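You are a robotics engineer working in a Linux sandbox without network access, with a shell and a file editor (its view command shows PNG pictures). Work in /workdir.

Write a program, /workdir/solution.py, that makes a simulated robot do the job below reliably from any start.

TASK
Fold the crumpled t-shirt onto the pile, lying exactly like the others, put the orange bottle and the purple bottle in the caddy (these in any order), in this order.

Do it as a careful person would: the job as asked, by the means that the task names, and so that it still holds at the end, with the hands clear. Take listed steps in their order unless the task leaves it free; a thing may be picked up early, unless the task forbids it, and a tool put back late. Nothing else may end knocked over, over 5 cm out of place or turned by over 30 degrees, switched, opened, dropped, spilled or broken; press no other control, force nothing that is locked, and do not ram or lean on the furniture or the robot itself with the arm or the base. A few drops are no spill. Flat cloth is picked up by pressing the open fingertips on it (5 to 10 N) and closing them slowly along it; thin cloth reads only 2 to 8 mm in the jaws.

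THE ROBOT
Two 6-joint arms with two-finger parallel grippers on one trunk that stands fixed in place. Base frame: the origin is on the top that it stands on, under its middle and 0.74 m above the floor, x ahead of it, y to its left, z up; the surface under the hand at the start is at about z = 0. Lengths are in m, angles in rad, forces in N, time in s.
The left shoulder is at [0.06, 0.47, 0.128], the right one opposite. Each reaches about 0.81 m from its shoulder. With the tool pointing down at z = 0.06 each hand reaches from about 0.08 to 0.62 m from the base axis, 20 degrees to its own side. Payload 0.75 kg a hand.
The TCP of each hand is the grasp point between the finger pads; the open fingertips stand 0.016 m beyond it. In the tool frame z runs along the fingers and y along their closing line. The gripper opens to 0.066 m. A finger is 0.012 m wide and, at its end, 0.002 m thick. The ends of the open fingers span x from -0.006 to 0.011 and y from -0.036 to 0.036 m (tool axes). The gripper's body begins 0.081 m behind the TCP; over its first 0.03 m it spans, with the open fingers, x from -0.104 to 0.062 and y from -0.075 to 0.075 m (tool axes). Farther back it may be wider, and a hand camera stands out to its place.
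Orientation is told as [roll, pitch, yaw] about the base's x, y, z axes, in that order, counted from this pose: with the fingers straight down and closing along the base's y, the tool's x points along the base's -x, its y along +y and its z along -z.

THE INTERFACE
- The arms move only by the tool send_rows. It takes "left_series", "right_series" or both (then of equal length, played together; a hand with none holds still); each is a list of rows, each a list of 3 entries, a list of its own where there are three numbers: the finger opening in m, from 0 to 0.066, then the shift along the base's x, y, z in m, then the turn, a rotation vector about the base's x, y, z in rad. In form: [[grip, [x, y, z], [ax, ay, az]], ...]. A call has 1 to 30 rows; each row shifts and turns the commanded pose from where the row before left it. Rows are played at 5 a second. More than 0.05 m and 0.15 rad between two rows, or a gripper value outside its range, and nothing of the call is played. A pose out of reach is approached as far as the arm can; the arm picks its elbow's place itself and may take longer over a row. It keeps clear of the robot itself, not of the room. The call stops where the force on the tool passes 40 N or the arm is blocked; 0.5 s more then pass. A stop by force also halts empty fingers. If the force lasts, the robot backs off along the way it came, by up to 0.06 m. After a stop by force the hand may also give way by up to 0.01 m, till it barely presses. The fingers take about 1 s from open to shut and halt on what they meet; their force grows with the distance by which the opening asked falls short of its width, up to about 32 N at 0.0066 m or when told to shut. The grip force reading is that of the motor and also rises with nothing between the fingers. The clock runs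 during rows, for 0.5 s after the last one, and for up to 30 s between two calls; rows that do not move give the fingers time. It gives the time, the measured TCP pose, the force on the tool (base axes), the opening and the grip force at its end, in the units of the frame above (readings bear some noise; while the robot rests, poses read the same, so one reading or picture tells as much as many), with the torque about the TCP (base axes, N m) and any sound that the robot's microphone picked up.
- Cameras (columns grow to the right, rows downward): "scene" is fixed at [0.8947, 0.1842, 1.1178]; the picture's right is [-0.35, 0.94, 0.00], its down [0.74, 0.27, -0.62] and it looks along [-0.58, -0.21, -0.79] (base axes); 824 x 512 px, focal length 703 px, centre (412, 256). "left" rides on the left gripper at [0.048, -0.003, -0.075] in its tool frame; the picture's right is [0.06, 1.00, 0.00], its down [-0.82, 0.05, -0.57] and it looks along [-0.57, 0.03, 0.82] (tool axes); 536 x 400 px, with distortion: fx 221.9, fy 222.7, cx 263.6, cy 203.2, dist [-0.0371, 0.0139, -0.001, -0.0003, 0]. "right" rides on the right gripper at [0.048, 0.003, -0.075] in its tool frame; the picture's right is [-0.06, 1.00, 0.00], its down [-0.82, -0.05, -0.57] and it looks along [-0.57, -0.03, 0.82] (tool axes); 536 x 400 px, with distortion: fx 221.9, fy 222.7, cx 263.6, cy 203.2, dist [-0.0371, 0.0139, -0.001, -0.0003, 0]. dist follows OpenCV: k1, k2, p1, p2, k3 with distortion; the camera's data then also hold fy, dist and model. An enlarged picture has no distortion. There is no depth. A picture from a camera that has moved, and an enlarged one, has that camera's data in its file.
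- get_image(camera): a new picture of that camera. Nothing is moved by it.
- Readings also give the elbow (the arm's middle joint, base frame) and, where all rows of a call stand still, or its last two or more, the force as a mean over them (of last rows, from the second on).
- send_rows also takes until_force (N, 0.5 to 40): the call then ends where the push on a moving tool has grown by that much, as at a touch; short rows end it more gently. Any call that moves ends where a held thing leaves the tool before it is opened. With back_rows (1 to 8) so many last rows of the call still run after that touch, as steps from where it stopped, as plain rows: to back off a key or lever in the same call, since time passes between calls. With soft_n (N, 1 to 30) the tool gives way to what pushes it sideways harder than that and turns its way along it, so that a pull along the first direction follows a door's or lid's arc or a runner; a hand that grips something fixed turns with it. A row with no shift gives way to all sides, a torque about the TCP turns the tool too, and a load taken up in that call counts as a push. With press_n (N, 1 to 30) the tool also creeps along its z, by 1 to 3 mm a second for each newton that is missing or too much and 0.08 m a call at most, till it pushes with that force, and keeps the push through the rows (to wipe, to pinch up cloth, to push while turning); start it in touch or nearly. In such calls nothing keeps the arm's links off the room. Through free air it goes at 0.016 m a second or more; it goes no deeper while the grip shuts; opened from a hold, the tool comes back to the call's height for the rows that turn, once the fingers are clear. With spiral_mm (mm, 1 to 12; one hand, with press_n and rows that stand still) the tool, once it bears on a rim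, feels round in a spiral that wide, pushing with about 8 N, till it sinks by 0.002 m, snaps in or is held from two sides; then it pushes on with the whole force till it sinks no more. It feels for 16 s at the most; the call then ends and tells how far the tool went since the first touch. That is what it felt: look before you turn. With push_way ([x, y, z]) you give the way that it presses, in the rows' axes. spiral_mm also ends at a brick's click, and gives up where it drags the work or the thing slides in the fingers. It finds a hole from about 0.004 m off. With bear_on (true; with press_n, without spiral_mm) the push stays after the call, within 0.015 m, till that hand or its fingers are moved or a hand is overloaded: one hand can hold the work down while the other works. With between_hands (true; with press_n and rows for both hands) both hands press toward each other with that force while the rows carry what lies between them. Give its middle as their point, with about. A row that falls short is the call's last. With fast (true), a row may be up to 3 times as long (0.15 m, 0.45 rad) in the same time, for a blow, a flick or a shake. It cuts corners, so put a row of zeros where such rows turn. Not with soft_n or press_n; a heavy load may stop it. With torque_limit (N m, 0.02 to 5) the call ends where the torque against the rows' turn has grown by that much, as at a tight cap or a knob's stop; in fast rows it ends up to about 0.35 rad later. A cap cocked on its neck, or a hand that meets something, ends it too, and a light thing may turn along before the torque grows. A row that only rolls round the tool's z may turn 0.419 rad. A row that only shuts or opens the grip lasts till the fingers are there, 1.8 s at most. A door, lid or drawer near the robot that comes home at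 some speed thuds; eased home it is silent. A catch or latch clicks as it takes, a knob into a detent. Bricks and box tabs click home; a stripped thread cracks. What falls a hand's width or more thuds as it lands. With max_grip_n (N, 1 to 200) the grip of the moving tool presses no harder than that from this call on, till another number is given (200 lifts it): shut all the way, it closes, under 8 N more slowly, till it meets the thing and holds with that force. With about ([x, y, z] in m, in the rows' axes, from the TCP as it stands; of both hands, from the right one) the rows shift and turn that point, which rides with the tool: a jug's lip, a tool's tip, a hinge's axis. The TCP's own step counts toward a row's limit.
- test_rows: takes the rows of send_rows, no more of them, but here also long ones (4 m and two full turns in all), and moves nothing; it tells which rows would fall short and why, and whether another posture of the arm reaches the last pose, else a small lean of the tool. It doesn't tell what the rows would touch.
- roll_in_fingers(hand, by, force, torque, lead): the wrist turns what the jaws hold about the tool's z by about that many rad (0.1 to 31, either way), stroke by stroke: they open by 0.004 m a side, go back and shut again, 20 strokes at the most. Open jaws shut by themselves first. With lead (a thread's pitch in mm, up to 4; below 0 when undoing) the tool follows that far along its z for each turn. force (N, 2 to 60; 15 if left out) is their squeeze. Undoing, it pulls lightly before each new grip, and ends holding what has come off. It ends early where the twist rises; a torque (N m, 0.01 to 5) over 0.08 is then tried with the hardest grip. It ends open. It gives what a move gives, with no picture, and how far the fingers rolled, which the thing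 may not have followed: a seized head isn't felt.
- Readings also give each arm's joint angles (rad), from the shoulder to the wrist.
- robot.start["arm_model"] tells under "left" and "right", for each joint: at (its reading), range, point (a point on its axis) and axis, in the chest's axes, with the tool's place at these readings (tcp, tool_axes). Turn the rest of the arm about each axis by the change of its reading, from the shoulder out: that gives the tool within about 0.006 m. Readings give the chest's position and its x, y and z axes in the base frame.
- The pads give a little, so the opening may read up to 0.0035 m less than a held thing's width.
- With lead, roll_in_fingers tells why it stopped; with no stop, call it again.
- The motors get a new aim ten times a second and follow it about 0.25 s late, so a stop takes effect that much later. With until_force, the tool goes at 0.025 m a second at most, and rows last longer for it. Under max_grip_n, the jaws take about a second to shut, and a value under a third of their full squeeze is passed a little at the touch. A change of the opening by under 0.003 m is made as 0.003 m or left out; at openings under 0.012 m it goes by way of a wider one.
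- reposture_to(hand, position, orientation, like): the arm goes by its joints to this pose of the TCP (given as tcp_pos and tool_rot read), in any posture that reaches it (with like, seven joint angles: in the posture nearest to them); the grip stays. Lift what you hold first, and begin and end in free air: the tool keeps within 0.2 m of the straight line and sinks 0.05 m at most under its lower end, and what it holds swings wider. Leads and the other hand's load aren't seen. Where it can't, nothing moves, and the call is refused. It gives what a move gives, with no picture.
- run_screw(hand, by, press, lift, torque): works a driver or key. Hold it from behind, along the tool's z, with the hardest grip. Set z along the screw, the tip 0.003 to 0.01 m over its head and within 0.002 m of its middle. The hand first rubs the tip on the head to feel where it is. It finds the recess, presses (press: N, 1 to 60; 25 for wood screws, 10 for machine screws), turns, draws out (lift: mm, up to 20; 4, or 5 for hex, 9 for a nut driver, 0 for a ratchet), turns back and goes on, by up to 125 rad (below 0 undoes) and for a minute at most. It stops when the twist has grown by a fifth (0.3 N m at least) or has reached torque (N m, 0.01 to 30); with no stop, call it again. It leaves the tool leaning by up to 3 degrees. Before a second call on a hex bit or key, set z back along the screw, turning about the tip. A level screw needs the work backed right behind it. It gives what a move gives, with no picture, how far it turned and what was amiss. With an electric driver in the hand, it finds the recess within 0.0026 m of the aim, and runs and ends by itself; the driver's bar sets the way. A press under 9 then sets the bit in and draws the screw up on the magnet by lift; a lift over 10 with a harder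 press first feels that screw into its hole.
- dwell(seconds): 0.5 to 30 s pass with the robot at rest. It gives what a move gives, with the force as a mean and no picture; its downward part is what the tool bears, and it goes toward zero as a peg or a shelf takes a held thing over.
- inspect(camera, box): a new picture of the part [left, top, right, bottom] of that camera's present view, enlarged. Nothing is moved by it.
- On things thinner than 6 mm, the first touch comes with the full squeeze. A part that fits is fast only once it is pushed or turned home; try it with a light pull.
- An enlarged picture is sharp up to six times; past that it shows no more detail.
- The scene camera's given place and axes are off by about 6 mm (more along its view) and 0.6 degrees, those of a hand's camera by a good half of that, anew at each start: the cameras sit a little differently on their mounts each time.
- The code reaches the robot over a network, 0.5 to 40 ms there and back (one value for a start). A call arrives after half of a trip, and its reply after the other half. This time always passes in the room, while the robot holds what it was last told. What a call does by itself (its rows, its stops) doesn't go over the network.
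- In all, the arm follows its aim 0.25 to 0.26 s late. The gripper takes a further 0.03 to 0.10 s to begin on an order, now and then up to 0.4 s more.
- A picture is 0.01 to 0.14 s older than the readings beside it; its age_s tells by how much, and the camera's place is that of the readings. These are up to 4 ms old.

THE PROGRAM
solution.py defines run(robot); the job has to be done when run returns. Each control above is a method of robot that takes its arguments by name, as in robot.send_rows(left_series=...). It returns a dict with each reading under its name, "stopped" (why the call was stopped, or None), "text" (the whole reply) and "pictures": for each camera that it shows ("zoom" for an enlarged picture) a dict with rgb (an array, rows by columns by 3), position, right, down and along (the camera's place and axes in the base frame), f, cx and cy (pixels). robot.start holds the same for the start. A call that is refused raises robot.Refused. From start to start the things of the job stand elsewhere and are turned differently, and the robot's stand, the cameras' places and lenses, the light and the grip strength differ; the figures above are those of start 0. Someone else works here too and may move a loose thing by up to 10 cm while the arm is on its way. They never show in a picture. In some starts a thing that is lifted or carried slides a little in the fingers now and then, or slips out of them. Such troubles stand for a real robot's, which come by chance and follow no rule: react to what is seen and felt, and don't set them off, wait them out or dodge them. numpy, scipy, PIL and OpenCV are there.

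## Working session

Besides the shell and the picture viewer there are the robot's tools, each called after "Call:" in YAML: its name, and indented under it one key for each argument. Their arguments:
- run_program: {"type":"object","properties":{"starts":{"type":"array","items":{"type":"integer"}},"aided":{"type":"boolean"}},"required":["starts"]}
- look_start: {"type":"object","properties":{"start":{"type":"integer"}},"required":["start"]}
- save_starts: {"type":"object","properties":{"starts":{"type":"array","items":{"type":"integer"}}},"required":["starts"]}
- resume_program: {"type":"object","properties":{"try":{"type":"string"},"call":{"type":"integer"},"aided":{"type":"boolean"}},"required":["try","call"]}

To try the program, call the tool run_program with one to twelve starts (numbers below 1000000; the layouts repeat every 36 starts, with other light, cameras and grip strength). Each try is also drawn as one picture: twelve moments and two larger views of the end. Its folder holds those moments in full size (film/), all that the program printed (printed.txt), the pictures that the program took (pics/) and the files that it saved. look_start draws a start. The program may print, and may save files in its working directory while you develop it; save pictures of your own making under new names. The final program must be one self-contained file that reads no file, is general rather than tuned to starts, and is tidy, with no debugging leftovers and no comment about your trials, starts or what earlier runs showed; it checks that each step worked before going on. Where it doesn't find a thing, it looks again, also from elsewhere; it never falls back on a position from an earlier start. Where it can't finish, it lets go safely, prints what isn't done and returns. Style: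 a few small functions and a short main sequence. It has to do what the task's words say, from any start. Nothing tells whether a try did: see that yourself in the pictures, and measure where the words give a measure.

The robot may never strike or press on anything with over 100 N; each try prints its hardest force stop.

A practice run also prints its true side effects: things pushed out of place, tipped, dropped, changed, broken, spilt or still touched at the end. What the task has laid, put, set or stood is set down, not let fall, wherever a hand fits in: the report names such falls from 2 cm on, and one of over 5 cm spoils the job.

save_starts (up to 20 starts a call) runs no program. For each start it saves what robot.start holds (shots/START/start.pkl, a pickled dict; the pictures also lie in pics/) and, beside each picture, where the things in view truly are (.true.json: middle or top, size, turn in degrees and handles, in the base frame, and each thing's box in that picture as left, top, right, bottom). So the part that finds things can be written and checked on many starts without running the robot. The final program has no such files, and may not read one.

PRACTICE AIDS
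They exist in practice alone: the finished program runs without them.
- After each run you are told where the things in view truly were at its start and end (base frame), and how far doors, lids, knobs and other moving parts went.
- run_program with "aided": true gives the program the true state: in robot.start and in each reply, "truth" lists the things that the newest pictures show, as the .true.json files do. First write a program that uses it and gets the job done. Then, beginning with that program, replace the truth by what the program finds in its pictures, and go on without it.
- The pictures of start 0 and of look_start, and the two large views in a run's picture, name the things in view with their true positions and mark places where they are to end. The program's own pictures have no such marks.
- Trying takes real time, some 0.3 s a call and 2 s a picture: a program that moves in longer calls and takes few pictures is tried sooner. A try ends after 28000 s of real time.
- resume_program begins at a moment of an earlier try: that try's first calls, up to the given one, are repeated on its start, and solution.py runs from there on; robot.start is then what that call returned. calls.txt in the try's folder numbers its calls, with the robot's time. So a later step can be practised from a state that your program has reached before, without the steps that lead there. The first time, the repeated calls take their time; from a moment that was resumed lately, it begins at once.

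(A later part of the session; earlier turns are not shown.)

```bash
cd /workdir; cat src/a_arms.py src/b_vision.py
```

```text
"""Fold the crumpled t-shirt onto the pile, then stand the two bottles in the caddy.

All places are in the base frame, in metres; angles given to tool() are in degrees.
"""
from contextlib import contextmanager, suppress

import cv2
import numpy as np
from scipy.ndimage import binary_fill_holes
from scipy.optimize import least_squares
from scipy.spatial.transform import Rotation

SIDE = {"left": 1, "right": -1}
SHOULDER = {hand: np.array([0.06, 0.47 * side, 0.128]) for hand, side in SIDE.items()}
UPPER_ARM, FOREARM, WRIST, TIP, REACH = 0.3058, 0.3, 0.2, 0.016, 0.787
OPEN, EMPTY = 0.066, 0.0012
DOWN = np.diag([-1.0, 1.0, -1.0])
UP = np.array([0.0, 0.0, 1.0])


class Failed(Exception):
    """A step did not work and could not be put right."""


# ---------------------------------------------------------------- geometry

def vec(*values):
    return np.array(values, float)


def unit(v):
    return np.asarray(v, float) / np.linalg.norm(v, axis=-1, keepdims=True)


def capped(v, length):
    return v * length / max(length, np.linalg.norm(v))


def at(point, z):
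    return vec(point[0], point[1], z)


def bearing(v):
    return np.degrees(np.arctan2(v[1], v[0]))


def direction(degrees):
    return vec(np.cos(np.radians(degrees)), np.sin(np.radians(degrees)))


def frame(degrees):
    """Columns along and across a bearing."""
    return np.stack([direction(degrees), direction(degrees + 90)], 1)


def turn(rotation_vector):
    return Rotation.from_rotvec(rotation_vector).as_matrix()


def turn_between(first, second):
    return Rotation.from_matrix(second @ first.T).as_rotvec()


def tilt(lean, toward):
    return turn(np.radians(lean) * at(direction(toward - 90), 0))


def tool(heading=0.0, lean=0.0, toward=None):
    """Fingers down, closing across `heading`, then leaning to point `toward` a bearing."""
    return tilt(lean, heading if toward is None else toward) @ turn(np.radians(heading) * UP) @ DOWN


def forearm(hand, tcp, axes):
    """Wrist centre, forearm direction and the reach that is left over."""
    wrist = tcp - WRIST * axes[:, 2]
    span = wrist - SHOULDER[hand]
    length, radius = np.linalg.norm(span), np.hypot(*span[:2])
    bend = (FOREARM ** 2 + length ** 2 - UPPER_ARM ** 2) / (2 * FOREARM * length)
    slope = np.arctan2(span[2], radius) - np.arccos(np.clip(bend, -1, 1))
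    return wrist, at(span[:2] / radius * np.cos(slope), np.sin(slope)), UPPER_ARM + FOREARM - length


def reachable(hand, tip, axes):
    """`axes`, leaning away from the shoulder just as far as the arm needs to get to `tip`."""
    for lean in np.arange(0, 85, 0.5):
        leaning = tilt(lean, bearing(tip - SHOULDER[hand])) @ axes
        _, along, spare = forearm(hand, tip - TIP * leaning[:, 2], leaning)
        if (spare > 0.02 and along @ leaning[:, 2] > np.cos(2.05)) or leaning[2, 2] > -0.2:
            break
    return leaning


def deflect(hand, tcp, axes, offsets):
    """Where the tool is when the six joints stand `offsets` off their readings."""
    wrist, along, _ = forearm(hand, tcp, axes)
    across = unit(np.cross(UP, wrist - SHOULDER[hand]))
    joints = [(SHOULDER[hand], UP), (SHOULDER[hand], across), (wrist - FOREARM * along, across),
              (wrist, along), (wrist, unit(np.cross(along, axes[:, 2]))), (wrist, axes[:, 2])]
    rotation, shift = np.eye(3), np.zeros(3)
    for (point, axis), offset in zip(joints, offsets):
        step = turn(axis * offset)
        shift = shift + rotation @ (point - step @ point)
        rotation = rotation @ step
    return rotation @ tcp + shift, rotation @ axes


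# ---------------------------------------------------------------- the arms

class Arms:
    """Moves the fingertips to absolute poses, allowing for the calibrated joint offsets.

    Every move starts from the measured pose, so the lag of the soft joints never adds up."""

    def __init__(self, robot):
        self.robot = robot
        self.reply = robot.start
        self.errors = {hand: np.zeros(12) for hand in SIDE}
        self.lens = {}
        self.grip = dict.fromkeys(SIDE, OPEN)
        self.aim = {hand: self.reading(hand)[1] for hand in SIDE}

    def reading(self, hand):
        axes = Rotation.from_euler("xyz", self.reply[hand + "_tool_rot"]).as_matrix() @ DOWN
        return np.array(self.reply[hand + "_tcp_pos"]), axes

    def fingertips(self, hand, tcp, axes):
        tcp, axes = deflect(hand, tcp, axes, self.errors[hand][:6])
        return tcp + TIP * axes[:, 2], axes

    def tip(self, hand):
        return self.fingertips(hand, *self.reading(hand))[0]

    def width(self, hand):
        return self.reply[hand + "_gripper_width"]

    def motor_pose(self, hand, tip, axes):
        """The pose that the motors report when the fingertips truly are at (tip, axes)."""
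        pose = tip, axes
        for _ in range(5):
            true = self.fingertips(hand, *pose)
            pose = pose[0] + tip - true[0], turn(turn_between(true[1], axes)) @ pose[1]
        return pose

    def leg(self, poses, stop, step):
        """Rows from `poses`, which they update, to `stop`: hand -> (tip, axes, grip), None or left out to keep."""
        ways = {}
        for hand, pose in poses.items():
            tip, axes, grip = (*stop.get(hand, ()), None, None, None)[:3]
            start = end = self.fingertips(hand, *pose)
            self.aim[hand] = self.aim[hand] if axes is None else axes
            if tip is not None:
                tip = SHOULDER[hand] + capped(tip - SHOULDER[hand], REACH)
                end = tip, reachable(hand, tip, self.aim[hand])
            ways[hand] = *start, end[0] - start[0], turn_between(start[1], end[1]), self.grip[hand]
            self.grip[hand] = self.grip[hand] if grip is None else grip
        count = int(max(max(np.linalg.norm(way[2]) / step, np.linalg.norm(way[3]) / 0.13) for way in ways.values())) + 1
        rows = {hand: [] for hand in poses}
        for hand, (tip, axes, shift, rotation, grip) in ways.items():
            for part in np.arange(1, count + 1) / count:
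                old = poses[hand]
                if shift.any():
                    poses[hand] = self.motor_pose(hand, tip + shift * part, turn(rotation * part) @ axes)
                moved, turned = capped(poses[hand][0] - old[0], 0.049), capped(turn_between(old[1], poses[hand][1]), 0.149)
                poses[hand] = old[0] + moved, turn(turned) @ old[1]
                opening = float(np.clip(grip + (self.grip[hand] - grip) * part, 0, OPEN))
                rows[hand].append([opening, moved.tolist(), turned.tolist()])
        return rows

    def move(self, *stops, step=0.045, **options):
        """Goes through the stops in turn, `step` metres to a row; fails where the arms don't get through."""
        poses = {hand: self.reading(hand) for hand in SIDE if any(hand in stop for stop in stops)}
        legs = [self.leg(poses, stop, step) for stop in stops if poses]
        rows = {hand + "_series": [row for leg in legs for row in leg[hand]] for hand in poses}
        for first in range(0, max(map(len, rows.values()), default=0), 30):
            self.reply = self.robot.send_rows(**{key: rows[key][first:first + 30] for key in rows}, **options)
            if self.reply["stopped"]:
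                self.grip = {hand: self.grip[hand] and self.width(hand) for hand in SIDE}
                raise Failed(f"a move was cut short ({self.reply['stopped']})")
        for hand in poses:
            if np.linalg.norm(self.reading(hand)[0] - poses[hand][0]) > 0.06 and "press_n" not in options:
                raise Failed(f"the {hand} hand does not get to its place")

    def rise(self, hands, z):
        """Takes the hands straight up to z, if they are lower."""
        self.move({hand: (at(self.tip(hand), z),) for hand in hands if self.tip(hand)[2] < z - 0.02})

    def rest(self, hand):
        """Takes a hand back to its own side, out of the other one's way."""
        self.rise([hand], 0.17)
        self.move({hand: (vec(0.28, 0.06 + 0.36 * SIDE[hand], 0.25), tool(-30 * SIDE[hand]), OPEN)})

    def let_go(self):
        """Lowers whatever is held till it rests, opens the hands and takes them up."""
        self.reply = self.robot.dwell(seconds=1)
        with suppress(Failed):
            self.move({hand: (np.minimum(self.tip(hand), (1, 1, 0.03)),) for hand in SIDE
                       if self.grip[hand] == 0 and self.width(hand) > EMPTY}, step=0.02, until_force=10)
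        with suppress(Failed):
            self.move(dict.fromkeys(SIDE, (None, None, OPEN)))
            self.rise(SIDE, 0.17)

    @contextmanager
    def trying(self):
        """For a step that is checked and tried again afterwards: lets go if it fails."""
        try:
            yield
        except Failed as trouble:
            print(f"Looking again: {trouble}")
            self.let_go()


# ---------------------------------------------------------------- cameras

CELL = 0.002
FLOOR = -0.74
GRID = np.stack(np.meshgrid(np.arange(-0.06, 0.66, CELL), np.arange(-0.66, 0.74, CELL), indexing="ij"), -1)
ERROR_SPREAD = np.repeat([0.02, 0.05, 0.006, 0.003], 3)


def camera_axes(camera):
    return np.stack([camera["right"], camera["down"], camera["along"]], 1)


def lens_matrix(camera):
    return np.array([[camera["f"], 0, camera["cx"]], [0, camera["fy"], camera["cy"]], [0, 0, 1]])


def snap(arms, hand):
    """A picture from a hand's camera, with the pose that the motors report."""
    camera = arms.robot.get_image(camera=hand)["pictures"][hand]
    return dict(camera, hand=hand, pose=arms.reading(hand))


def true_pose(camera, errors):
    """Place and axes of a hand's camera, given the joint offsets and the errors of its mount."""
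    tcp, axes = camera["pose"]
    true_tcp, true_axes = deflect(camera["hand"], tcp, axes, errors[:6])
    return (true_tcp + true_axes @ (axes.T @ (camera["position"] - tcp) + errors[9:]),
            true_axes @ turn(errors[6:9]) @ axes.T @ camera_axes(camera))


def sight_lines(camera, pixels):
    """Unit rays through pixels, in the camera's axes."""
    pixels = np.asarray(pixels, float).reshape(-1, 1, 2)
    flat = cv2.undistortPoints(pixels, lens_matrix(camera), np.asarray(camera["dist"], float))[:, 0]
    return unit(np.c_[flat, np.ones(len(flat))])


def morph(mask, operation, size):
    kernel = cv2.getStructuringElement(cv2.MORPH_ELLIPSE, (size, size))
    return cv2.morphologyEx(mask.astype(np.uint8), operation, kernel) > 0


def clear_of_fingers(cameras):
    """The pixels of a hand's camera that its open fingers leave free: the fingers are dark in every view."""
    brightest = np.sort([camera["rgb"].max(2) for camera in cameras], 0)[-2]
    return ~morph(brightest < 0.5 * np.median(brightest[:100]), cv2.MORPH_DILATE, 11)


def matched_rays(cameras, free):
    """Features seen in two of the pictures: rows of (first picture, second picture, ray, ray)."""
    sift, features = cv2.SIFT_create(contrastThreshold=0.015, enable_precise_upscale=True), []
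    for camera in cameras:
        grey = cv2.cvtColor(camera["rgb"], cv2.COLOR_RGB2GRAY)
        points, descriptors = sift.detectAndCompute(grey, free[camera["hand"]].astype(np.uint8))
        features.append((sight_lines(camera, [point.pt for point in points]), descriptors))
    return np.array([(i, j, *features[i][0][best.queryIdx], *features[j][0][best.trainIdx])
                     for i in range(len(cameras)) for j in range(i)
                     for best, second in cv2.BFMatcher().knnMatch(features[i][1], features[j][1], 2)
                     if best.distance < 0.75 * second.distance])


def calibrate(cameras, free):
    """The joint offsets and camera mounts under which the sight lines of matched features meet,
    those of the floor's features at the floor's height."""
    matches = matched_rays(cameras, free)
    first, second = matches[:, :2].astype(int).T
    spread = np.tile(ERROR_SPREAD, 2)

    def misses(errors):
        errors = dict(zip(SIDE, errors.reshape(2, -1)))
        places, axes = map(np.array, zip(*[true_pose(camera, errors[camera["hand"]]) for camera in cameras]))
        a = np.einsum("nij,nj->ni", axes[first], matches[:, 2:5])
        b = np.einsum("nij,nj->ni", axes[second], matches[:, 5:])
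        across_a, across_b = (np.cross(places[second] - places[first], ray) for ray in (a, b))
        apart = (across_a * b).sum(1) / np.sqrt((across_a ** 2 + across_b ** 2).sum(1))
        on_floor = places[first] + a * ((FLOOR - places[first, 2]) / np.minimum(a[:, 2], -0.05))[:, None]
        off_floor = (np.cross(unit(on_floor - places[second]), b) * unit(across_b)).sum(1) / np.sqrt(2)
        return cameras[0]["f"] * np.array([apart, off_floor])

    errors = np.zeros(24)
    for pixels in (12, 8, 5, 3, 2, 1.5, 1, 1, 1, 1):
        weights = 1 / (1 + np.cumsum(misses(errors) ** 2, 0) / pixels ** 2) / pixels
        errors = least_squares(lambda x: np.r_[(weights * misses(x)).ravel(), 1.5 * x / spread], errors,
                               x_scale=spread, max_nfev=3).x
    return dict(zip(SIDE, errors.reshape(2, -1)))


def chroma(rgb):
    """Red and blue against green, as logarithms: light and shade hardly change them."""
    logs = np.log(rgb.astype(np.float32) + 8)
    return logs[..., ::2] - logs[..., 1:2]


def from_above(arms, camera, z):
    """The picture redrawn on GRID for things at height z, and how steeply each cell is seen (0: not at all)."""
    place, axes = true_pose(camera, arms.errors[camera["hand"]])
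    size = GRID.shape[1::-1]
    to_cell = np.array([[0, CELL, GRID[0, 0, 0] - place[0]], [CELL, 0, GRID[0, 0, 1] - place[1]], [0, 0, z - place[2]]])
    maps = cv2.initUndistortRectifyMap(lens_matrix(camera), np.asarray(camera["dist"], float),
                                       np.linalg.inv(axes.T @ to_cell), np.eye(3), size, cv2.CV_32FC1)
    rays = unit(np.dstack([GRID - place[:2], np.full(GRID.shape[:2], z - place[2])]))
    free = cv2.remap(arms.lens[camera["hand"]]["free"].astype(np.uint8), *maps, cv2.INTER_NEAREST)
    rgb = cv2.remap(camera["rgb"], *maps, cv2.INTER_LINEAR, borderMode=cv2.BORDER_REPLICATE)
    return rgb, free * (rays @ axes[:, 2] > 0.45) * -rays[..., 2]


def table_tint(arms, cameras):
    """The commonest colour of the work area, which is the table's, as this camera shows it."""
    area = (GRID[..., 0] < 0.45) & (abs(GRID[..., 1]) < 0.5)
    views = [from_above(arms, camera, 0) for camera in cameras]
    colours = np.vstack([chroma(rgb[(steep > 0.6) & area & (rgb.max(2) > 80)]) for rgb, steep in views])
    tint = np.median(colours, 0)
    for radius in (0.15, 0.08):
        tint = np.median(colours[np.linalg.norm(colours - tint, axis=1) < radius], 0)
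    return tint


class Map:
    """The table from above: each cell's colour against the table's, from the picture that sees it best."""

    def __init__(self, arms, cameras, z=0.005):
        views = [from_above(arms, camera, z) for camera in cameras]
        steep = np.array([steep for _, steep in views])
        self.seen = steep.max(0) > 0
        best = steep.argmax(0)
        self.rgb = np.take_along_axis(np.array([rgb for rgb, _ in views]), best[None, ..., None], 0)[0]
        self.rgb[~self.seen] = 0
        tints = np.array([arms.lens[camera["hand"]]["tint"] for camera in cameras])
        self.red, self.blue = np.moveaxis(chroma(self.rgb) - tints[best], 2, 0)
        self.bright = self.rgb.max(2)

    def table(self):
        return (np.hypot(self.red, self.blue) < 0.08) & (self.bright > 60)

    def cloth(self):
        return (self.blue - self.red > 0.3) & (self.red < 0) & self.seen

    def board(self):
        return (self.red > 0.05) & (self.red < 0.2) & (self.blue > 0.055) & self.seen

    def white(self):
        return (self.red > 0.08) & (self.red < 0.23) & (abs(self.blue) < 0.08) & (self.bright > 100)

    def glare(self):
        return self.rgb[..., 0] > 249

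    def orange(self):
        return (self.red > 0.33) & (self.blue < -0.5)

    def purple(self):
        return (self.red > 0.35) & (self.blue > 0.5)

    def print_on_cloth(self):
        return (self.red > 0.6) & (self.blue > -0.35) & (self.blue < self.red - 0.4)


def votes(arms, cameras, z, test):
    """For each cell at height z, how many of the pictures pass a Map's test there, and how many show it."""
    views = [Map(arms, [camera], z) for camera in cameras]
    return sum(test(view) & view.seen for view in views), sum(view.seen for view in views)


def near(point, radius):
    return np.linalg.norm(GRID - point[:2], axis=2) < radius


def outside(points, pose, size):
    """How far points lie outside a rectangle of this size at pose (x, y, bearing); negative inside."""
    return (abs((points - pose[:2]) @ frame(pose[2])) - size / 2).max(-1)


def blobs(mask, least=0.0):
    """The connected parts of a mask with more than `least` square metres, largest first."""
    count, labels, stats, _ = cv2.connectedComponentsWithStats(mask.astype(np.uint8))
    areas = stats[:, cv2.CC_STAT_AREA] * CELL ** 2
    return [labels == k for k in sorted(range(1, count), key=lambda k: -areas[k]) if areas[k] > least]


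def outline(mask):
    contours, _ = cv2.findContours(mask.astype(np.uint8), cv2.RETR_EXTERNAL, cv2.CHAIN_APPROX_NONE)
    cells = max(contours, key=len)[:, 0]
    return GRID[cells[:, 1], cells[:, 0]]


def garments(view):
    """Masks of the blue shirts in a map, their prints included."""
    cloth = morph(view.cloth(), cv2.MORPH_OPEN, 3)
    cloth |= view.print_on_cloth() & morph(cloth, cv2.MORPH_DILATE, 31)
    return [binary_fill_holes(blob) for blob in blobs(morph(cloth, cv2.MORPH_CLOSE, 5), 0.008)]
```

```bash
cd /workdir; cat src/c_finding.py src/d_board.py src/f_shirt.py src/g_job.py
```

```text
# ---------------------------------------------------------------- finding things

BOARD, CADDY = vec(0.26, 0.21), vec(0.13, 0.085)
BOTTLE_RADIUS, BOTTLE_BODY = 0.019, 0.06
STANDING, LYING = [()], [(0,), (45,), (90,), (135,)]
WAYS = direction(np.arange(0, 360, 15)).T
SURVEY = [((0.23, 0.48, 0.33, 0, 0), (0.2, -0.25, 0.33, 0, 0)),
          ((0.36, 0.38, 0.21, -30, 0), (0.36, -0.36, 0.21, 30, 0)),
          ((0.19, 0.31, 0.27, -10, 0), (0.19, 0.08, 0.27, 0, 0)),
          ((0.19, 0.11, 0.27, 0, 0), (0.19, -0.12, 0.27, 10, 0)),
          ((0.31, 0.08, 0.24, 0, 0), (0.42, -0.17, 0.19, 0, 10)),
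          ((0.42, 0.31, 0.19, 0, 10), (0.31, 0.06, 0.24, 0, 0)),
          ((0.32, 0.27, 0.29, -90, 13), (0.32, -0.11, 0.29, 90, 13)),
          ((0.17, 0.26, 0.22, -45, 10), (0.2, -0.34, 0.27, 70, 0))]


def look(arms, **views):
    """Takes each named hand to its (x, y, z, heading, lean), and a picture from there."""
    arms.rise(views, 0.15)
    arms.move({hand: (vec(*view[:3]), tool(*view[3:]), OPEN) for hand, view in views.items()},
              dict.fromkeys(views, ()))
    return [snap(arms, hand) for hand in views]


def survey(arms):
    """Looks over the table with both hands and calibrates them on what they saw."""
    arms.rise(SIDE, 0.28)
    cameras = [camera for left, right in SURVEY for camera in look(arms, left=left, right=right)]
    own = {hand: [camera for camera in cameras if camera["hand"] == hand] for hand in SIDE}
    arms.lens = {hand: {"free": clear_of_fingers(own[hand])} for hand in SIDE}
    arms.errors = calibrate(cameras, {hand: arms.lens[hand]["free"] for hand in SIDE})
    for hand in SIDE:
        arms.lens[hand]["tint"] = table_tint(arms, own[hand])
    return cameras


def shirts_in(arms, cameras):
    """The middles of the crumpled shirt and of the pile, which lies to its left."""
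    blue, seen = votes(arms, cameras, 0.02, lambda view: view.cloth() | view.print_on_cloth())
    found = [GRID[blob].mean(0) for blob in blobs(morph((blue > 0.6 * seen) & (blue > 1), cv2.MORPH_OPEN, 5), 0.01)]
    if len(found) < 2:
        raise Failed("the shirt and the pile are not both to be seen")
    return sorted(found[:2], key=lambda middle: middle[1])


def fit_board(arms, cameras, middle):
    """The pose (x, y, bearing of the long side) of the board under the pile, from its edges on the table."""
    edges = []
    for camera in cameras:
        view = Map(arms, [camera], 0.006)
        board = morph(view.board() & near(middle, 0.2) & ~near(SHOULDER["left"], 0.11), cv2.MORPH_OPEN, 2)
        edges.append(GRID[board & morph(view.table() & ~view.board(), cv2.MORPH_DILATE, 3)])
    edges = np.vstack(edges)
    fits = [least_squares(lambda pose: outside(edges, pose, BOARD - CELL), [*middle[:2], angle],
                          loss="cauchy", f_scale=0.003, x_scale=[1, 1, 500])
            for angle in (-30, -15, 0, 15, 30) if len(edges) > 40]
    best = min((fit for fit in fits if abs(fit.x[2]) < 45), key=lambda fit: fit.cost, default=None)
    return best.x if best and np.median(abs(best.fun)) < 0.003 and np.hypot(*best.x[:2] - middle[:2]) < 0.06 else None


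def find_board(arms, guess):
    """The board's pose and two pictures of it from above, taken with the left hand."""
    for height in (0.31, 0.36, 0.33):
        cameras = []
        for aside in (-0.075, 0.075):
            place = guess[:2] + frame(guess[2]) @ vec(-0.12, aside)
            cameras += look(arms, left=(max(place[0], 0.17), place[1], height, guess[2], 0))
        blue, seen = votes(arms, cameras, 0.05, lambda view: view.cloth() | view.print_on_cloth())
        middles = [GRID[blob].mean(0) for blob in blobs((blue > 0) & (blue == seen), 0.015)]
        for middle in sorted(middles, key=lambda middle: np.hypot(*middle - guess[:2])):
            pose = fit_board(arms, cameras, middle)
            if pose is not None and np.hypot(*pose[:2] - guess[:2]) < 0.05:
                return pose, cameras
            if pose is not None:
                guess = pose
                break
    raise Failed("the pile's board is not to be seen")


def top_shirt(arms, cameras, board, z):
    """The outline of the cloth on the board, taken to be at height z, and the middle of its print."""
    view = Map(arms, cameras, z)
    for shirt in garments(view):
        if outside(GRID[shirt].mean(0), board, BOARD) < 0:
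            prints = blobs(view.print_on_cloth() & shirt, 0.001)
            return outline(shirt), GRID[prints[0]].mean(0) if prints else None
    raise Failed("no shirt is to be seen on the board")


def bounds(points, pose):
    """The lowest and the highest (along, across) of points, in the axes of a pose."""
    local = (points - pose[:2]) @ frame(pose[2])
    return np.array([local.min(0), local.max(0)])


def fit_caddy(arms, cameras):
    """The pose of the caddy: where white walls lie just inside its rim's outline and none just outside."""
    white, seen = votes(arms, cameras, 0.04, Map.white)
    score = np.where(seen > 0, white / np.maximum(seen, 1), 0).astype(np.float32)
    offsets, fits = GRID[:101, :101] - GRID[50, 50], []
    for angle in np.arange(-90, 90, 3.0):
        gap = outside(offsets, vec(0, 0, angle), CADDY)
        walls, around = (gap > -0.01) & (gap <= 0), (gap > 0) & (gap < 0.01)
        match = cv2.filter2D(score, -1, walls / walls.sum() - around / around.sum(), borderType=cv2.BORDER_CONSTANT)
        match[GRID[..., 1] > 0.05] = 0
        fits.append((match.max(), *GRID[np.unravel_index(match.argmax(), match.shape)], angle))
    best = max(fits)
    return vec(*best[1:]) if best[0] > 0.35 else None


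def spot_bottle(arms, cameras, colour):
    """Roughly where the bottle of this colour stands: where most of the pictures show its colour."""
    painted, seen = votes(arms, cameras, 0.045, getattr(Map, colour))
    share = cv2.GaussianBlur(painted / (seen + 1.0), (0, 0), 0.012 / CELL) * (GRID[..., 0] < 0.58)
    return GRID[np.unravel_index(share.argmax(), share.shape)] if share.max() > 0.1 else None


def painted_part(pose):
    """Points round both ends of a bottle's coloured body; pose is (x, y), or (x, y, bearing) if it lies."""
    body = np.array([at(BOTTLE_RADIUS * way, z) for way in WAYS for z in (-BOTTLE_BODY / 2, BOTTLE_BODY / 2)])
    return at(pose, BOTTLE_BODY / 2) + body if len(pose) == 2 else at(pose, BOTTLE_RADIUS) + body @ tilt(90, pose[2]).T


def fit_bottle(arms, cameras, colour, starts):
    """The pose, of the kinds in `starts`, in which a bottle has the coloured outline that the pictures show."""
    eyes, reaches = [], []
    for camera in cameras:
        view = Map(arms, [camera], 0)
        found = blobs(morph(getattr(view, colour)() & view.seen, cv2.MORPH_CLOSE, 15) & (GRID[..., 0] < 0.6), 0.0004)
        if not found:
            return None
        middle = GRID[found[0]].mean(0)
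        eyes.append(true_pose(camera, arms.errors[camera["hand"]])[0])
        reaches.append((GRID[found[0]] @ WAYS.T).max(0) + CELL / 2)

    def gaps(pose):
        points = painted_part(pose)
        shadows = [eye[:2] + (points - eye)[:, :2] * eye[2] / (eye[2] - points[:, 2:]) for eye in eyes]
        return np.ravel([(shadow @ WAYS.T).max(0) for shadow in shadows]) - np.ravel(reaches)

    fits = [least_squares(gaps, [*middle, *start], loss="soft_l1", f_scale=0.001, x_scale="jac") for start in starts]
    return min(fits, key=lambda fit: fit.cost).x


def cap_bearing(arms, cameras, pose):
    """Which way a lying bottle's white cap points."""
    white, _ = votes(arms, cameras, 0.025, lambda view: view.white() | view.glare())
    return max(pose[2], pose[2] + 180, key=lambda way: white[near(pose[:2] + 0.05 * direction(way), 0.008)].sum())


def bare_table(arms, cameras):
    """How far each cell is from anything that is not bare table top."""
    table, _ = votes(arms, cameras, 0, Map.table)
    return cv2.distanceTransform(morph(table > 0, cv2.MORPH_CLOSE, 7).astype(np.uint8), cv2.DIST_L2, 5) * CELL


def table_end(room):
    """The x at which the table top ends in front of the robot."""
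    return np.median(((room > 0.012) * GRID[..., 0]).max(0)[abs(GRID[0, :, 1] - 0.04) < 0.15]) + 0.012


def shirt_outline(arms, middle, asides=(0.24, 0.16), z=0.005):
    """The outline of the loose shirt, seen by both hands from its two sides."""
    for height in (0.29, 0.35):
        cameras = [camera for aside in asides for camera in
                   look(arms, **{hand: (max(middle[0], 0.2), middle[1] + side * aside, height, -90 * side, 13)
                                 for hand, side in SIDE.items()})]
        view = Map(arms, cameras, z)
        found = [shirt for shirt in garments(view) if abs(GRID[shirt][:, 1].mean() - middle[1]) < 0.15]
        if found:
            return outline(found[0])
    raise Failed("the shirt is not to be seen")


# ---------------------------------------------------------------- sliding the pile

GYRATION = 0.13
ARM_FOOT = SHOULDER["left"][:2] + [direction(angle) * 0.105 / direction((angle + 22.5) % 45 - 22.5)[0]
                                   for angle in np.arange(-90, 90, 4.5)]


def pushed(board, push, part=1.0):
    """The board's pose after this part of a push: (metres to its left, degrees that it turns on the way)."""
    length, turned = push * part
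    return board + (*length * direction(board[2] + turned / 2 + 90), turned)


def best_push(board, cost):
    """The push that ends at the least cost without grazing the foot of the left arm."""
    def grazing(push):
        gaps = [outside(ARM_FOOT, pushed(board, push, part), BOARD).min() for part in np.linspace(0, 1, 9)]
        return max(0, min(0.027, gaps[0]) - min(gaps))

    pushes = [vec(length, turned) for length in np.arange(-0.3425, 0.345, 0.005) for turned in range(-40, 41, 4)
              if abs(turned) < 190 * abs(length)]
    return min(pushes, key=lambda push: cost(pushed(board, push)) + 2 * grazing(push) + 0.0003 * abs(push[1]))


def push_board(arms, board, push):
    """Slides the board with both open fingertips against one of its long sides; gives its new pose and pictures."""
    side = 90 * np.sign(push[0])
    offset = -GYRATION ** 2 * np.radians(push[1]) / abs(push[0])

    def stop(part, gap, z):
        *centre, angle = pushed(board, push, part)
        place = centre + frame(angle + side) @ vec(-BOARD[1] / 2 - gap, offset)
        return {"left": (at(place, z), tool(angle - 90, 22, angle + side), OPEN)}

    arms.move(stop(0, 0.045, 0.16), stop(0, 0.025, 0.06), stop(0, 0.025, 0.015))
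    arms.move(stop(0, 0.025, 0.003), {"left": ()}, step=0.008, press_n=4)
    arms.move(*[stop(part, -0.002, arms.tip("left")[2]) for part in np.linspace(0, 1, 7)], step=0.014, press_n=4)
    arms.move(stop(1, 0.025, 0.025), stop(1, 0.05, 0.17))
    log("push", board, push, pushed(board, push))
    return find_board(arms, pushed(board, push))


def fetch_pile(arms, board, edge):
    """Slides the board up to the folded shirt with this outline, where the right hand too reaches over the pile."""
    def reach(pose):
        return np.hypot(*pose[:2] + frame(pose[2]) @ vec(0.11, -0.075) - SHOULDER["right"][:2])

    def cost(pose):
        crowding = max(0, 0.016 - outside(edge[::5], pose, BOARD).min()) + max(0, 0.278 - pose[0])
        crowding += max(0, 0.15 - np.hypot(*pose[:2] + frame(pose[2]) @ vec(-0.12, 0.08) - SHOULDER["left"][:2]))
        return reach(pose) + 5 * crowding + 0.002 * max(0, abs(pose[2]) - 12)

    for _ in range(3):
        board, cameras = push_board(arms, board, best_push(board, cost))
        if reach(board) < 0.8:
            return board, cameras
    raise Failed("the pile does not slide within reach of both hands")


def return_pile(arms, board, home):
    """Slides the board back to where it was."""
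    def cost(pose):
        return np.hypot(*pose[:2] - home[:2]) + 0.001 * abs(pose[2] - home[2])

    for _ in range(3):
        board, _ = push_board(arms, board, best_push(board, cost))
        log("back", board, home)
        if np.hypot(*board[:2] - home[:2]) < 0.036 and abs(board[2] - home[2]) < 20:
            return
    raise Failed("the pile is not back in its place")


# ---------------------------------------------------------------- the shirt

LENGTH, HEM, WIDTH, PILE_TOP = 0.43, 0.295, 0.189, 0.05
PAUSE = dict.fromkeys(SIDE, ())


def holding(arms, hands=SIDE):
    if any(arms.width(hand) < EMPTY for hand in hands):
        raise Failed("the cloth is not in the fingers")


def pinch(arms, grips, opening, z=0.003):
    """Presses the open fingertips on the cloth and closes them along it; grips: hand -> (place, axes)."""
    def stop(height):
        return {hand: (at(place, z + height), axes @ turn(twist * UP), opening) for hand, (place, axes) in grips.items()}

    for twist, force, height in ((0, 7, 0.14), (0.3, 8, 0.05), (-0.3, 9, 0.05)):
        still = dict.fromkeys(grips, ())
        arms.move(stop(height), stop(0.05), stop(0.012))
        arms.move(stop(0.001), step=0.008)
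        arms.move(still, still, still, dict.fromkeys(grips, (None, None, 0)), press_n=force, push_way=[0, 0, -1])
        arms.aim.update({hand: axes for hand, (_, axes) in grips.items()})
        grips = {hand: grips[hand] for hand in grips if arms.width(hand) < EMPTY}
        if not grips:
            return
        arms.rise(grips, z + 0.04)
    raise Failed("the cloth can't be pinched up")


def unroll(arms, ends, toward, stroke):
    """Lets go at `ends`: the leading finger lifts away and the other strokes the pinched edge out flat."""
    ahead = at(direction(toward), 0)
    axes = {hand: tilt(22, toward) @ arms.aim[hand] for hand in ends}

    def stop(along, rise):
        return {hand: (ends[hand] + ahead * (0.02 + along) + UP * (0.011 + rise), axes[hand], 0.06) for hand in ends}

    arms.move({hand: (ends[hand],) for hand in ends}, dict.fromkeys(ends, (None, None, 0.016)))
    arms.move(stop(0, 0), stop(stroke, 0.002), step=0.01)
    arms.move(stop(stroke + 0.01, 0.1))


def carry_over(arms, ends, path):
    """Carries what the hands hold to `ends` along a path of (part of the way, height over it)."""
    starts = {hand: arms.tip(hand) for hand in ends}
    arms.move(*[{hand: (starts[hand] + (ends[hand] - starts[hand]) * part + UP * height,) for hand in ends}
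                for part, height in path], step=0.025)
    holding(arms, ends)


def abreast(lane, half, *places):
    """Stops for both hands, `half` to either side of y = lane, at these (x, z)."""
    return [{hand: (vec(x, lane + side * half, z),) for hand, side in SIDE.items()} for x, z in places]


def spread_by_cuffs(arms, heap, lane):
    """Lifts the heap by its two farthest tips, the cuffs, and draws the body out flat, hem to the robot."""
    edge = shirt_outline(arms, heap, [0.19])
    spans = np.linalg.norm(edge[:, None] - edge, axis=2)
    right, left = sorted(edge[list(np.unravel_index(spans.argmax(), spans.shape))], key=lambda tip: tip[1])
    angle = bearing(left - right)
    left, right = left + frame(angle) @ vec(-0.026, 0.022), right + frame(angle) @ vec(0.019, 0.006)
    headings = {"left": angle - 180, "right": bearing(right - SHOULDER["right"][:2])}
    pinch(arms, {"left": (left, tool(headings["left"])), "right": (right, tool(headings["right"]))}, 0.032)

    def stop(part, half, z):
        middle = (left + right) / 2 * (1 - part) + vec(0.24, lane) * part
        return {hand: (at(middle + side * half * direction(angle + (90 - angle) * part), z),
                       tool(headings[hand] + (90 - angle) * part)) for hand, side in SIDE.items()}

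    arms.move(stop(0, 0.11, 0.07), stop(0.5, 0.175, 0.2), stop(1, 0.21, 0.34), stop(1, 0.22, 0.38), step=0.035)
    holding(arms)
    arms.move(*abreast(lane, 0.21, (0.08, 0.33)), PAUSE, step=0.03)
    arms.move(*abreast(lane, 0.21, (0.12, 0.27), (0.22, 0.18), (0.35, 0.07), (0.44, 0.015)), step=0.025)
    holding(arms)
    arms.move(dict.fromkeys(SIDE, (None, None, 0.036)))


def hem_corners(edge):
    hem = edge[edge[:, 0] < edge[:, 0].min() + 0.07]
    return {hand: hem[(hem @ direction(135 * side)).argmax()] for hand, side in SIDE.items()}


def overhangs(edge, brink):
    """Whether the shoulders hang over the table's end."""
    over = edge[edge[:, 0] > brink + 0.004, 1]
    return len(over) > 0 and np.ptp(over) > 0.15


def collar_of(edge, brink):
    """The middle between the collar's two tips, which bound the outline unless they hang over the table's end."""
    if overhangs(edge, brink):
        over = edge[edge[:, 0] > brink + 0.004, 1]
        return vec(np.percentile(edge[:, 0], 5) + LENGTH, (over.min() + over.max()) / 2)
    hull = cv2.convexHull(edge.astype(np.float32))[:, 0]
    sides = np.roll(hull, -1, 0) - hull
    facing = unit(sides)[:, 1] - (np.hypot(*sides.T) < 0.06)
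    return (hull + sides / 2)[facing.argmax()]


def hang_by_hem(arms, corners, lane):
    """Lifts the shirt by the corners of its hem and lays it down at full length."""
    if not 0.24 < np.hypot(*corners["left"] - corners["right"]) < 0.34:
        raise Failed("the hem does not lie open")
    pinch(arms, {hand: (corners[hand] + vec(0.013, -0.006 * side), tool()) for hand, side in SIDE.items()}, 0.04)
    x, half = arms.tip("left")[0], HEM / 2 - 0.01
    arms.move(*abreast(lane, half, (x + 0.02, 0.08), (x + 0.11, 0.22), (0.39, 0.33), (0.46, 0.44)), step=0.04)
    holding(arms)
    arms.move(*abreast(lane, half, (0.56, 0.44), (0.615, 0.39)), PAUSE, PAUSE, PAUSE,
              *abreast(lane, half, (0.54, 0.3), (0.41, 0.18), (0.28, 0.07), (0.2, 0.03), (0.115, 0.02)), step=0.03)
    holding(arms)
    arms.move(*abreast(lane, half, (0.11, 0.008)), dict.fromkeys(SIDE, (None, None, 0.04)))


def lay_face_down(arms, lane, brink):
    """Hangs the shirt by its hem till it lies straight and at full length; gives its outline."""
    for attempt in range(6):
        edge = shirt_outline(arms, vec(0.31, lane))
        corners, collar = hem_corners(edge), collar_of(edge, brink)
        side = min(np.hypot(*collar - corner) for corner in corners.values())
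        hem = np.hypot(*corners["left"] - corners["right"])
        log("flat?", corners, collar, np.round(side, 3), round(hem, 3))
        if max(np.hypot(LENGTH, HEM / 2) - side, HEM - hem) < 0.01 + 0.005 * attempt and edge[:, 0].min() < 0.12:
            return edge
        with arms.trying():
            hang_by_hem(arms, corners, lane)
    raise Failed("the shirt does not lie flat")


def fold_in(arms, hand, grip, end, axes, rise):
    """Folds one side of the shirt in, from `grip` to `end`, with the other hand out of the way."""
    arms.rest("left" if hand == "right" else "right")
    pinch(arms, {hand: (grip, tool(bearing(axes[:, 0])))}, 0.036)
    arc = np.radians([25, 50, 75, 90, 90, 110, 135, 160, 180])
    carry_over(arms, {hand: end + 0.012 * UP}, zip((1 - np.cos(arc)) / 2, rise * np.sin(arc)))
    unroll(arms, {hand: end}, bearing(end[:2] - grip), 0.04)


def fold_sides(arms, edge, lane, brink):
    """Folds the sleeves in, then the corners of the hem if they did not follow; gives the strip's outline."""
    foot, collar = sum(hem_corners(edge).values()) / 2, collar_of(edge, brink)
    sleeve, hem = (0.125, 0.125, 0.012, 0.2, 0.09, 0.022), (LENGTH, 0.095, 0.006, 0.17, 0.05, 0.013)
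    for level, allowed, inset, width, rise, z in (sleeve, sleeve, hem, hem):
        for hand, side in SIDE.items():
            axes = frame(bearing(collar - foot))
            along, across = ((edge - collar) @ axes).T
            line = max(-level, np.percentile(along, 3) + 0.035)
            out = (side * across[abs(along - line) < 0.008]).max()
            log("fold", hand, collar, bearing(axes[:, 0]), line, out)
            if out > allowed:
                grip, end = (collar + axes @ vec(line, side * y) for y in (out - inset, width - out + inset))
                with arms.trying():
                    fold_in(arms, hand, grip, at(end, z), axes, rise)
                edge = shirt_outline(arms, vec(0.31, lane))
                collar = collar if overhangs(edge, brink) else collar_of(edge, brink)
    if np.ptp(edge @ axes[:, 1]) > WIDTH + 0.05:
        raise Failed("the sides do not stay folded in")
    return edge, collar


def end_corners(edge, toward, inset):
    """Two places just inside the end of the shirt that lies `toward` a bearing, `inset` from its sides."""
    out, across = (edge @ frame(toward)).T
    end = across[out > np.percentile(out, 95) - 0.035]
    middle, half = (end.max() + end.min()) / 2, max(np.ptp(end) / 2 - inset, 0.064)
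    places = [frame(toward) @ vec(out[abs(across - y) < 0.012].max() - 0.012, y) for y in (middle + half, middle - half)]
    return dict(zip(SIDE, sorted(places, key=lambda place: -place[1]))), half


def halve(arms, edge, collar):
    """Folds the hem over towards the shoulders; gives the outline of the folded shirt."""
    for _ in range(3):
        corners, half = end_corners(edge, 180, 0.016)
        grips = {hand: np.maximum(corner, (0.11, -1)) for hand, corner in corners.items()}
        chest = edge[abs(edge[:, 0] - collar[0] + 0.1) < 0.03, 1]
        goal = vec(collar[0] - 0.06, (chest.min() + chest.max()) / 2)
        axes = frame(bearing(goal - sum(corners.values()) / 2))
        with arms.trying():
            pinch(arms, {hand: (grips[hand], tool(-90 * side, 25)) for hand, side in SIDE.items()}, 0.04, 0.007)
            ends = {hand: at(goal + axes @ vec(corners[hand][0] - grips[hand][0], side * half), 0.03)
                    for hand, side in SIDE.items()}
            carry_over(arms, ends, [(0.38, 0.125), (0.55, 0.125), (1, 0)])
            arms.move({hand: (ends[hand] - 0.004 * UP,) for hand in SIDE}, dict.fromkeys(SIDE, (None, None, 0.04)))
        edge = shirt_outline(arms, vec(0.36, collar[1]), z=0.012)
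        if collar[0] - edge[:, 0].min() < LENGTH / 2 + 0.05:
            return edge
    raise Failed("the shirt does not stay folded in half")


def lift_by_fold(arms, edge, toward, z):
    """Lifts the folded shirt off height z by the corners of its fold, which lies `toward` a bearing."""
    grips, half = end_corners(edge, toward, 0.02)
    headings = {hand: (toward + 90) % 180 - 90 - 90 * side for hand, side in SIDE.items()}
    if np.hypot(*grips["right"] - SHOULDER["right"][:2]) > 0.65:
        headings["right"] = bearing(grips["right"] - SHOULDER["right"][:2])
    pinch(arms, {hand: (grips[hand], tool(headings[hand], 24)) for hand in SIDE}, 0.045, z + 0.009)
    arms.move(*[{hand: (at(grips[hand] - back * direction(toward), height),) for hand in SIDE} for back, height in
                ((0.025, z + 0.07), (0.07, z + 0.16), (0.12, z + 0.23), (0.13, PILE_TOP + 0.27))], step=0.03)
    holding(arms)
    return half


def lay_on_pile(arms, half, length, pile, slack=0.0):
    """Lays the shirt, which hangs by its fold from hands `half` to either side, on the pile, collar first."""
    def stop(along, up, half=half):
        return {hand: (at(pile[:2] + frame(pile[2]) @ vec(along, side * half), PILE_TOP + up),
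                       tool(pile[2] - 90 * side, 24 + 600 * slack)) for hand, side in SIDE.items()}

    end = length / 2 - 0.035
    arms.move(stop(-0.122, 0.265, half - slack), PAUSE, PAUSE, step=0.03)
    holding(arms)
    arms.move(stop(-0.122, 0.23, half - slack),
              *[stop(end - back, up, half - slack) for back, up in ((0.18, 0.205), (0.125, 0.15), (0.065, 0.095))], step=0.025)
    arms.move(stop(end - 0.022, 0.048), stop(end, 0.028), step=0.02)
    unroll(arms, {hand: place for hand, (place, _) in stop(end, 0.028).items()}, pile[2], 0.03)


# ---------------------------------------------------------------- the job

class Scene:
    """Where the things are; `lane` is the y of the line along which the shirt is folded."""

    def __init__(self, arms):
        cameras = survey(arms)
        self.heap, self.pile = shirts_in(arms, cameras)
        self.room = bare_table(arms, cameras)
        self.brink = table_end(self.room)
        self.caddy = fit_caddy(arms, cameras)
        if self.caddy is None:
            self.caddy = find_caddy(arms, None)
        self.bottles = {colour: spot_bottle(arms, cameras, colour) for colour in COLOURS}
        for colour in COLOURS:
            if self.bottles[colour] is None:
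                self.bottles[colour] = find_bottle(arms, colour, None, 0)
        x, y = rim(self.caddy).T
        self.lane = max(0.03, (y + np.where(x < 0.32, 0.175, 0.21)).max())


def fold_shirt(arms, scene):
    """Folds the crumpled shirt on the table; gives its outline and its length."""
    for colour in sorted(COLOURS, key=lambda colour: scene.bottles[colour][1]):
        if scene.bottles[colour][1] > scene.lane - 0.33:
            park_bottle(arms, scene, colour, scene.lane - 0.33)
    spread_by_cuffs(arms, scene.heap, max(scene.lane, rim(scene.caddy)[:, 1].max() + 0.22))
    edge = lay_face_down(arms, scene.lane, scene.brink)
    edge, collar = fold_sides(arms, edge, scene.lane, scene.brink)
    edge = halve(arms, edge, collar)
    collar = collar if overhangs(edge, scene.brink) else collar_of(edge, scene.brink)
    return edge, collar[0] - np.percentile(edge[:, 0], 10)


def stack(arms, edge, length, board, cameras):
    """Lays the folded shirt on the pile, and again till its edges and its print lie like those under it."""
    model, model_print = top_shirt(arms, cameras, board, PILE_TOP - 0.005)
    pile = board + (*frame(board[2]) @ bounds(model, board).mean(0), 0)
    fold, z = 180, 0
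    log("> lay", length, pile, bounds(model, pile).ravel(), (model_print - pile[:2]) @ frame(pile[2]))
    for attempt in range(2):
        with arms.trying():
            lay_on_pile(arms, lift_by_fold(arms, edge, fold, z), length, pile, SLACK[attempt])
        arms.rest("right")
        _, cameras = find_board(arms, board)
        edge, its_print = top_shirt(arms, cameras, board, PILE_TOP + 0.03)
        log("> laid", SLACK[attempt], bounds(edge, pile).ravel(), (its_print - pile[:2]) @ frame(pile[2]))
        laid(arms, cameras, pile)
        fold, z = pile[2], PILE_TOP


def shirt_onto_pile(arms, scene):
    """Folds the shirt and lays it on the pile, which is slid within reach of both hands for that, and back."""
    edge, length = fold_shirt(arms, scene)
    arms.rest("right")
    home, _ = find_board(arms, vec(*scene.pile, 0))
    board, cameras = fetch_pile(arms, home, edge)
    do(arms, "laying the shirt neatly on the pile", stack, edge, length, board, cameras)
    arms.rest("right")
    return_pile(arms, find_board(arms, board)[0], home)


def do(arms, what, step, *arguments):
    """Runs one part of the job; where it can't be finished, lets go and says so."""
    try:
        return step(arms, *arguments)
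    except (Failed, arms.robot.Refused) as trouble:
        print(f"Not done: {what}: {trouble}")
        arms.let_go()


def run(robot):
    arms = Arms(robot)
    scene = do(arms, "finding the things, and so the whole job", Scene)
    if scene:
        do(arms, "folding the shirt onto the pile", shirt_onto_pile, scene)
        do(arms, "taking the left hand away", Arms.rest, "left")
        for colour in sorted(COLOURS, key=lambda colour: np.hypot(*scene.bottles[colour][:2] - scene.caddy[:2])):
            do(arms, f"putting the {colour} bottle in the caddy", stow_bottle, scene, colour)
        do(arms, "taking the right hand away", Arms.rest, "right")
```

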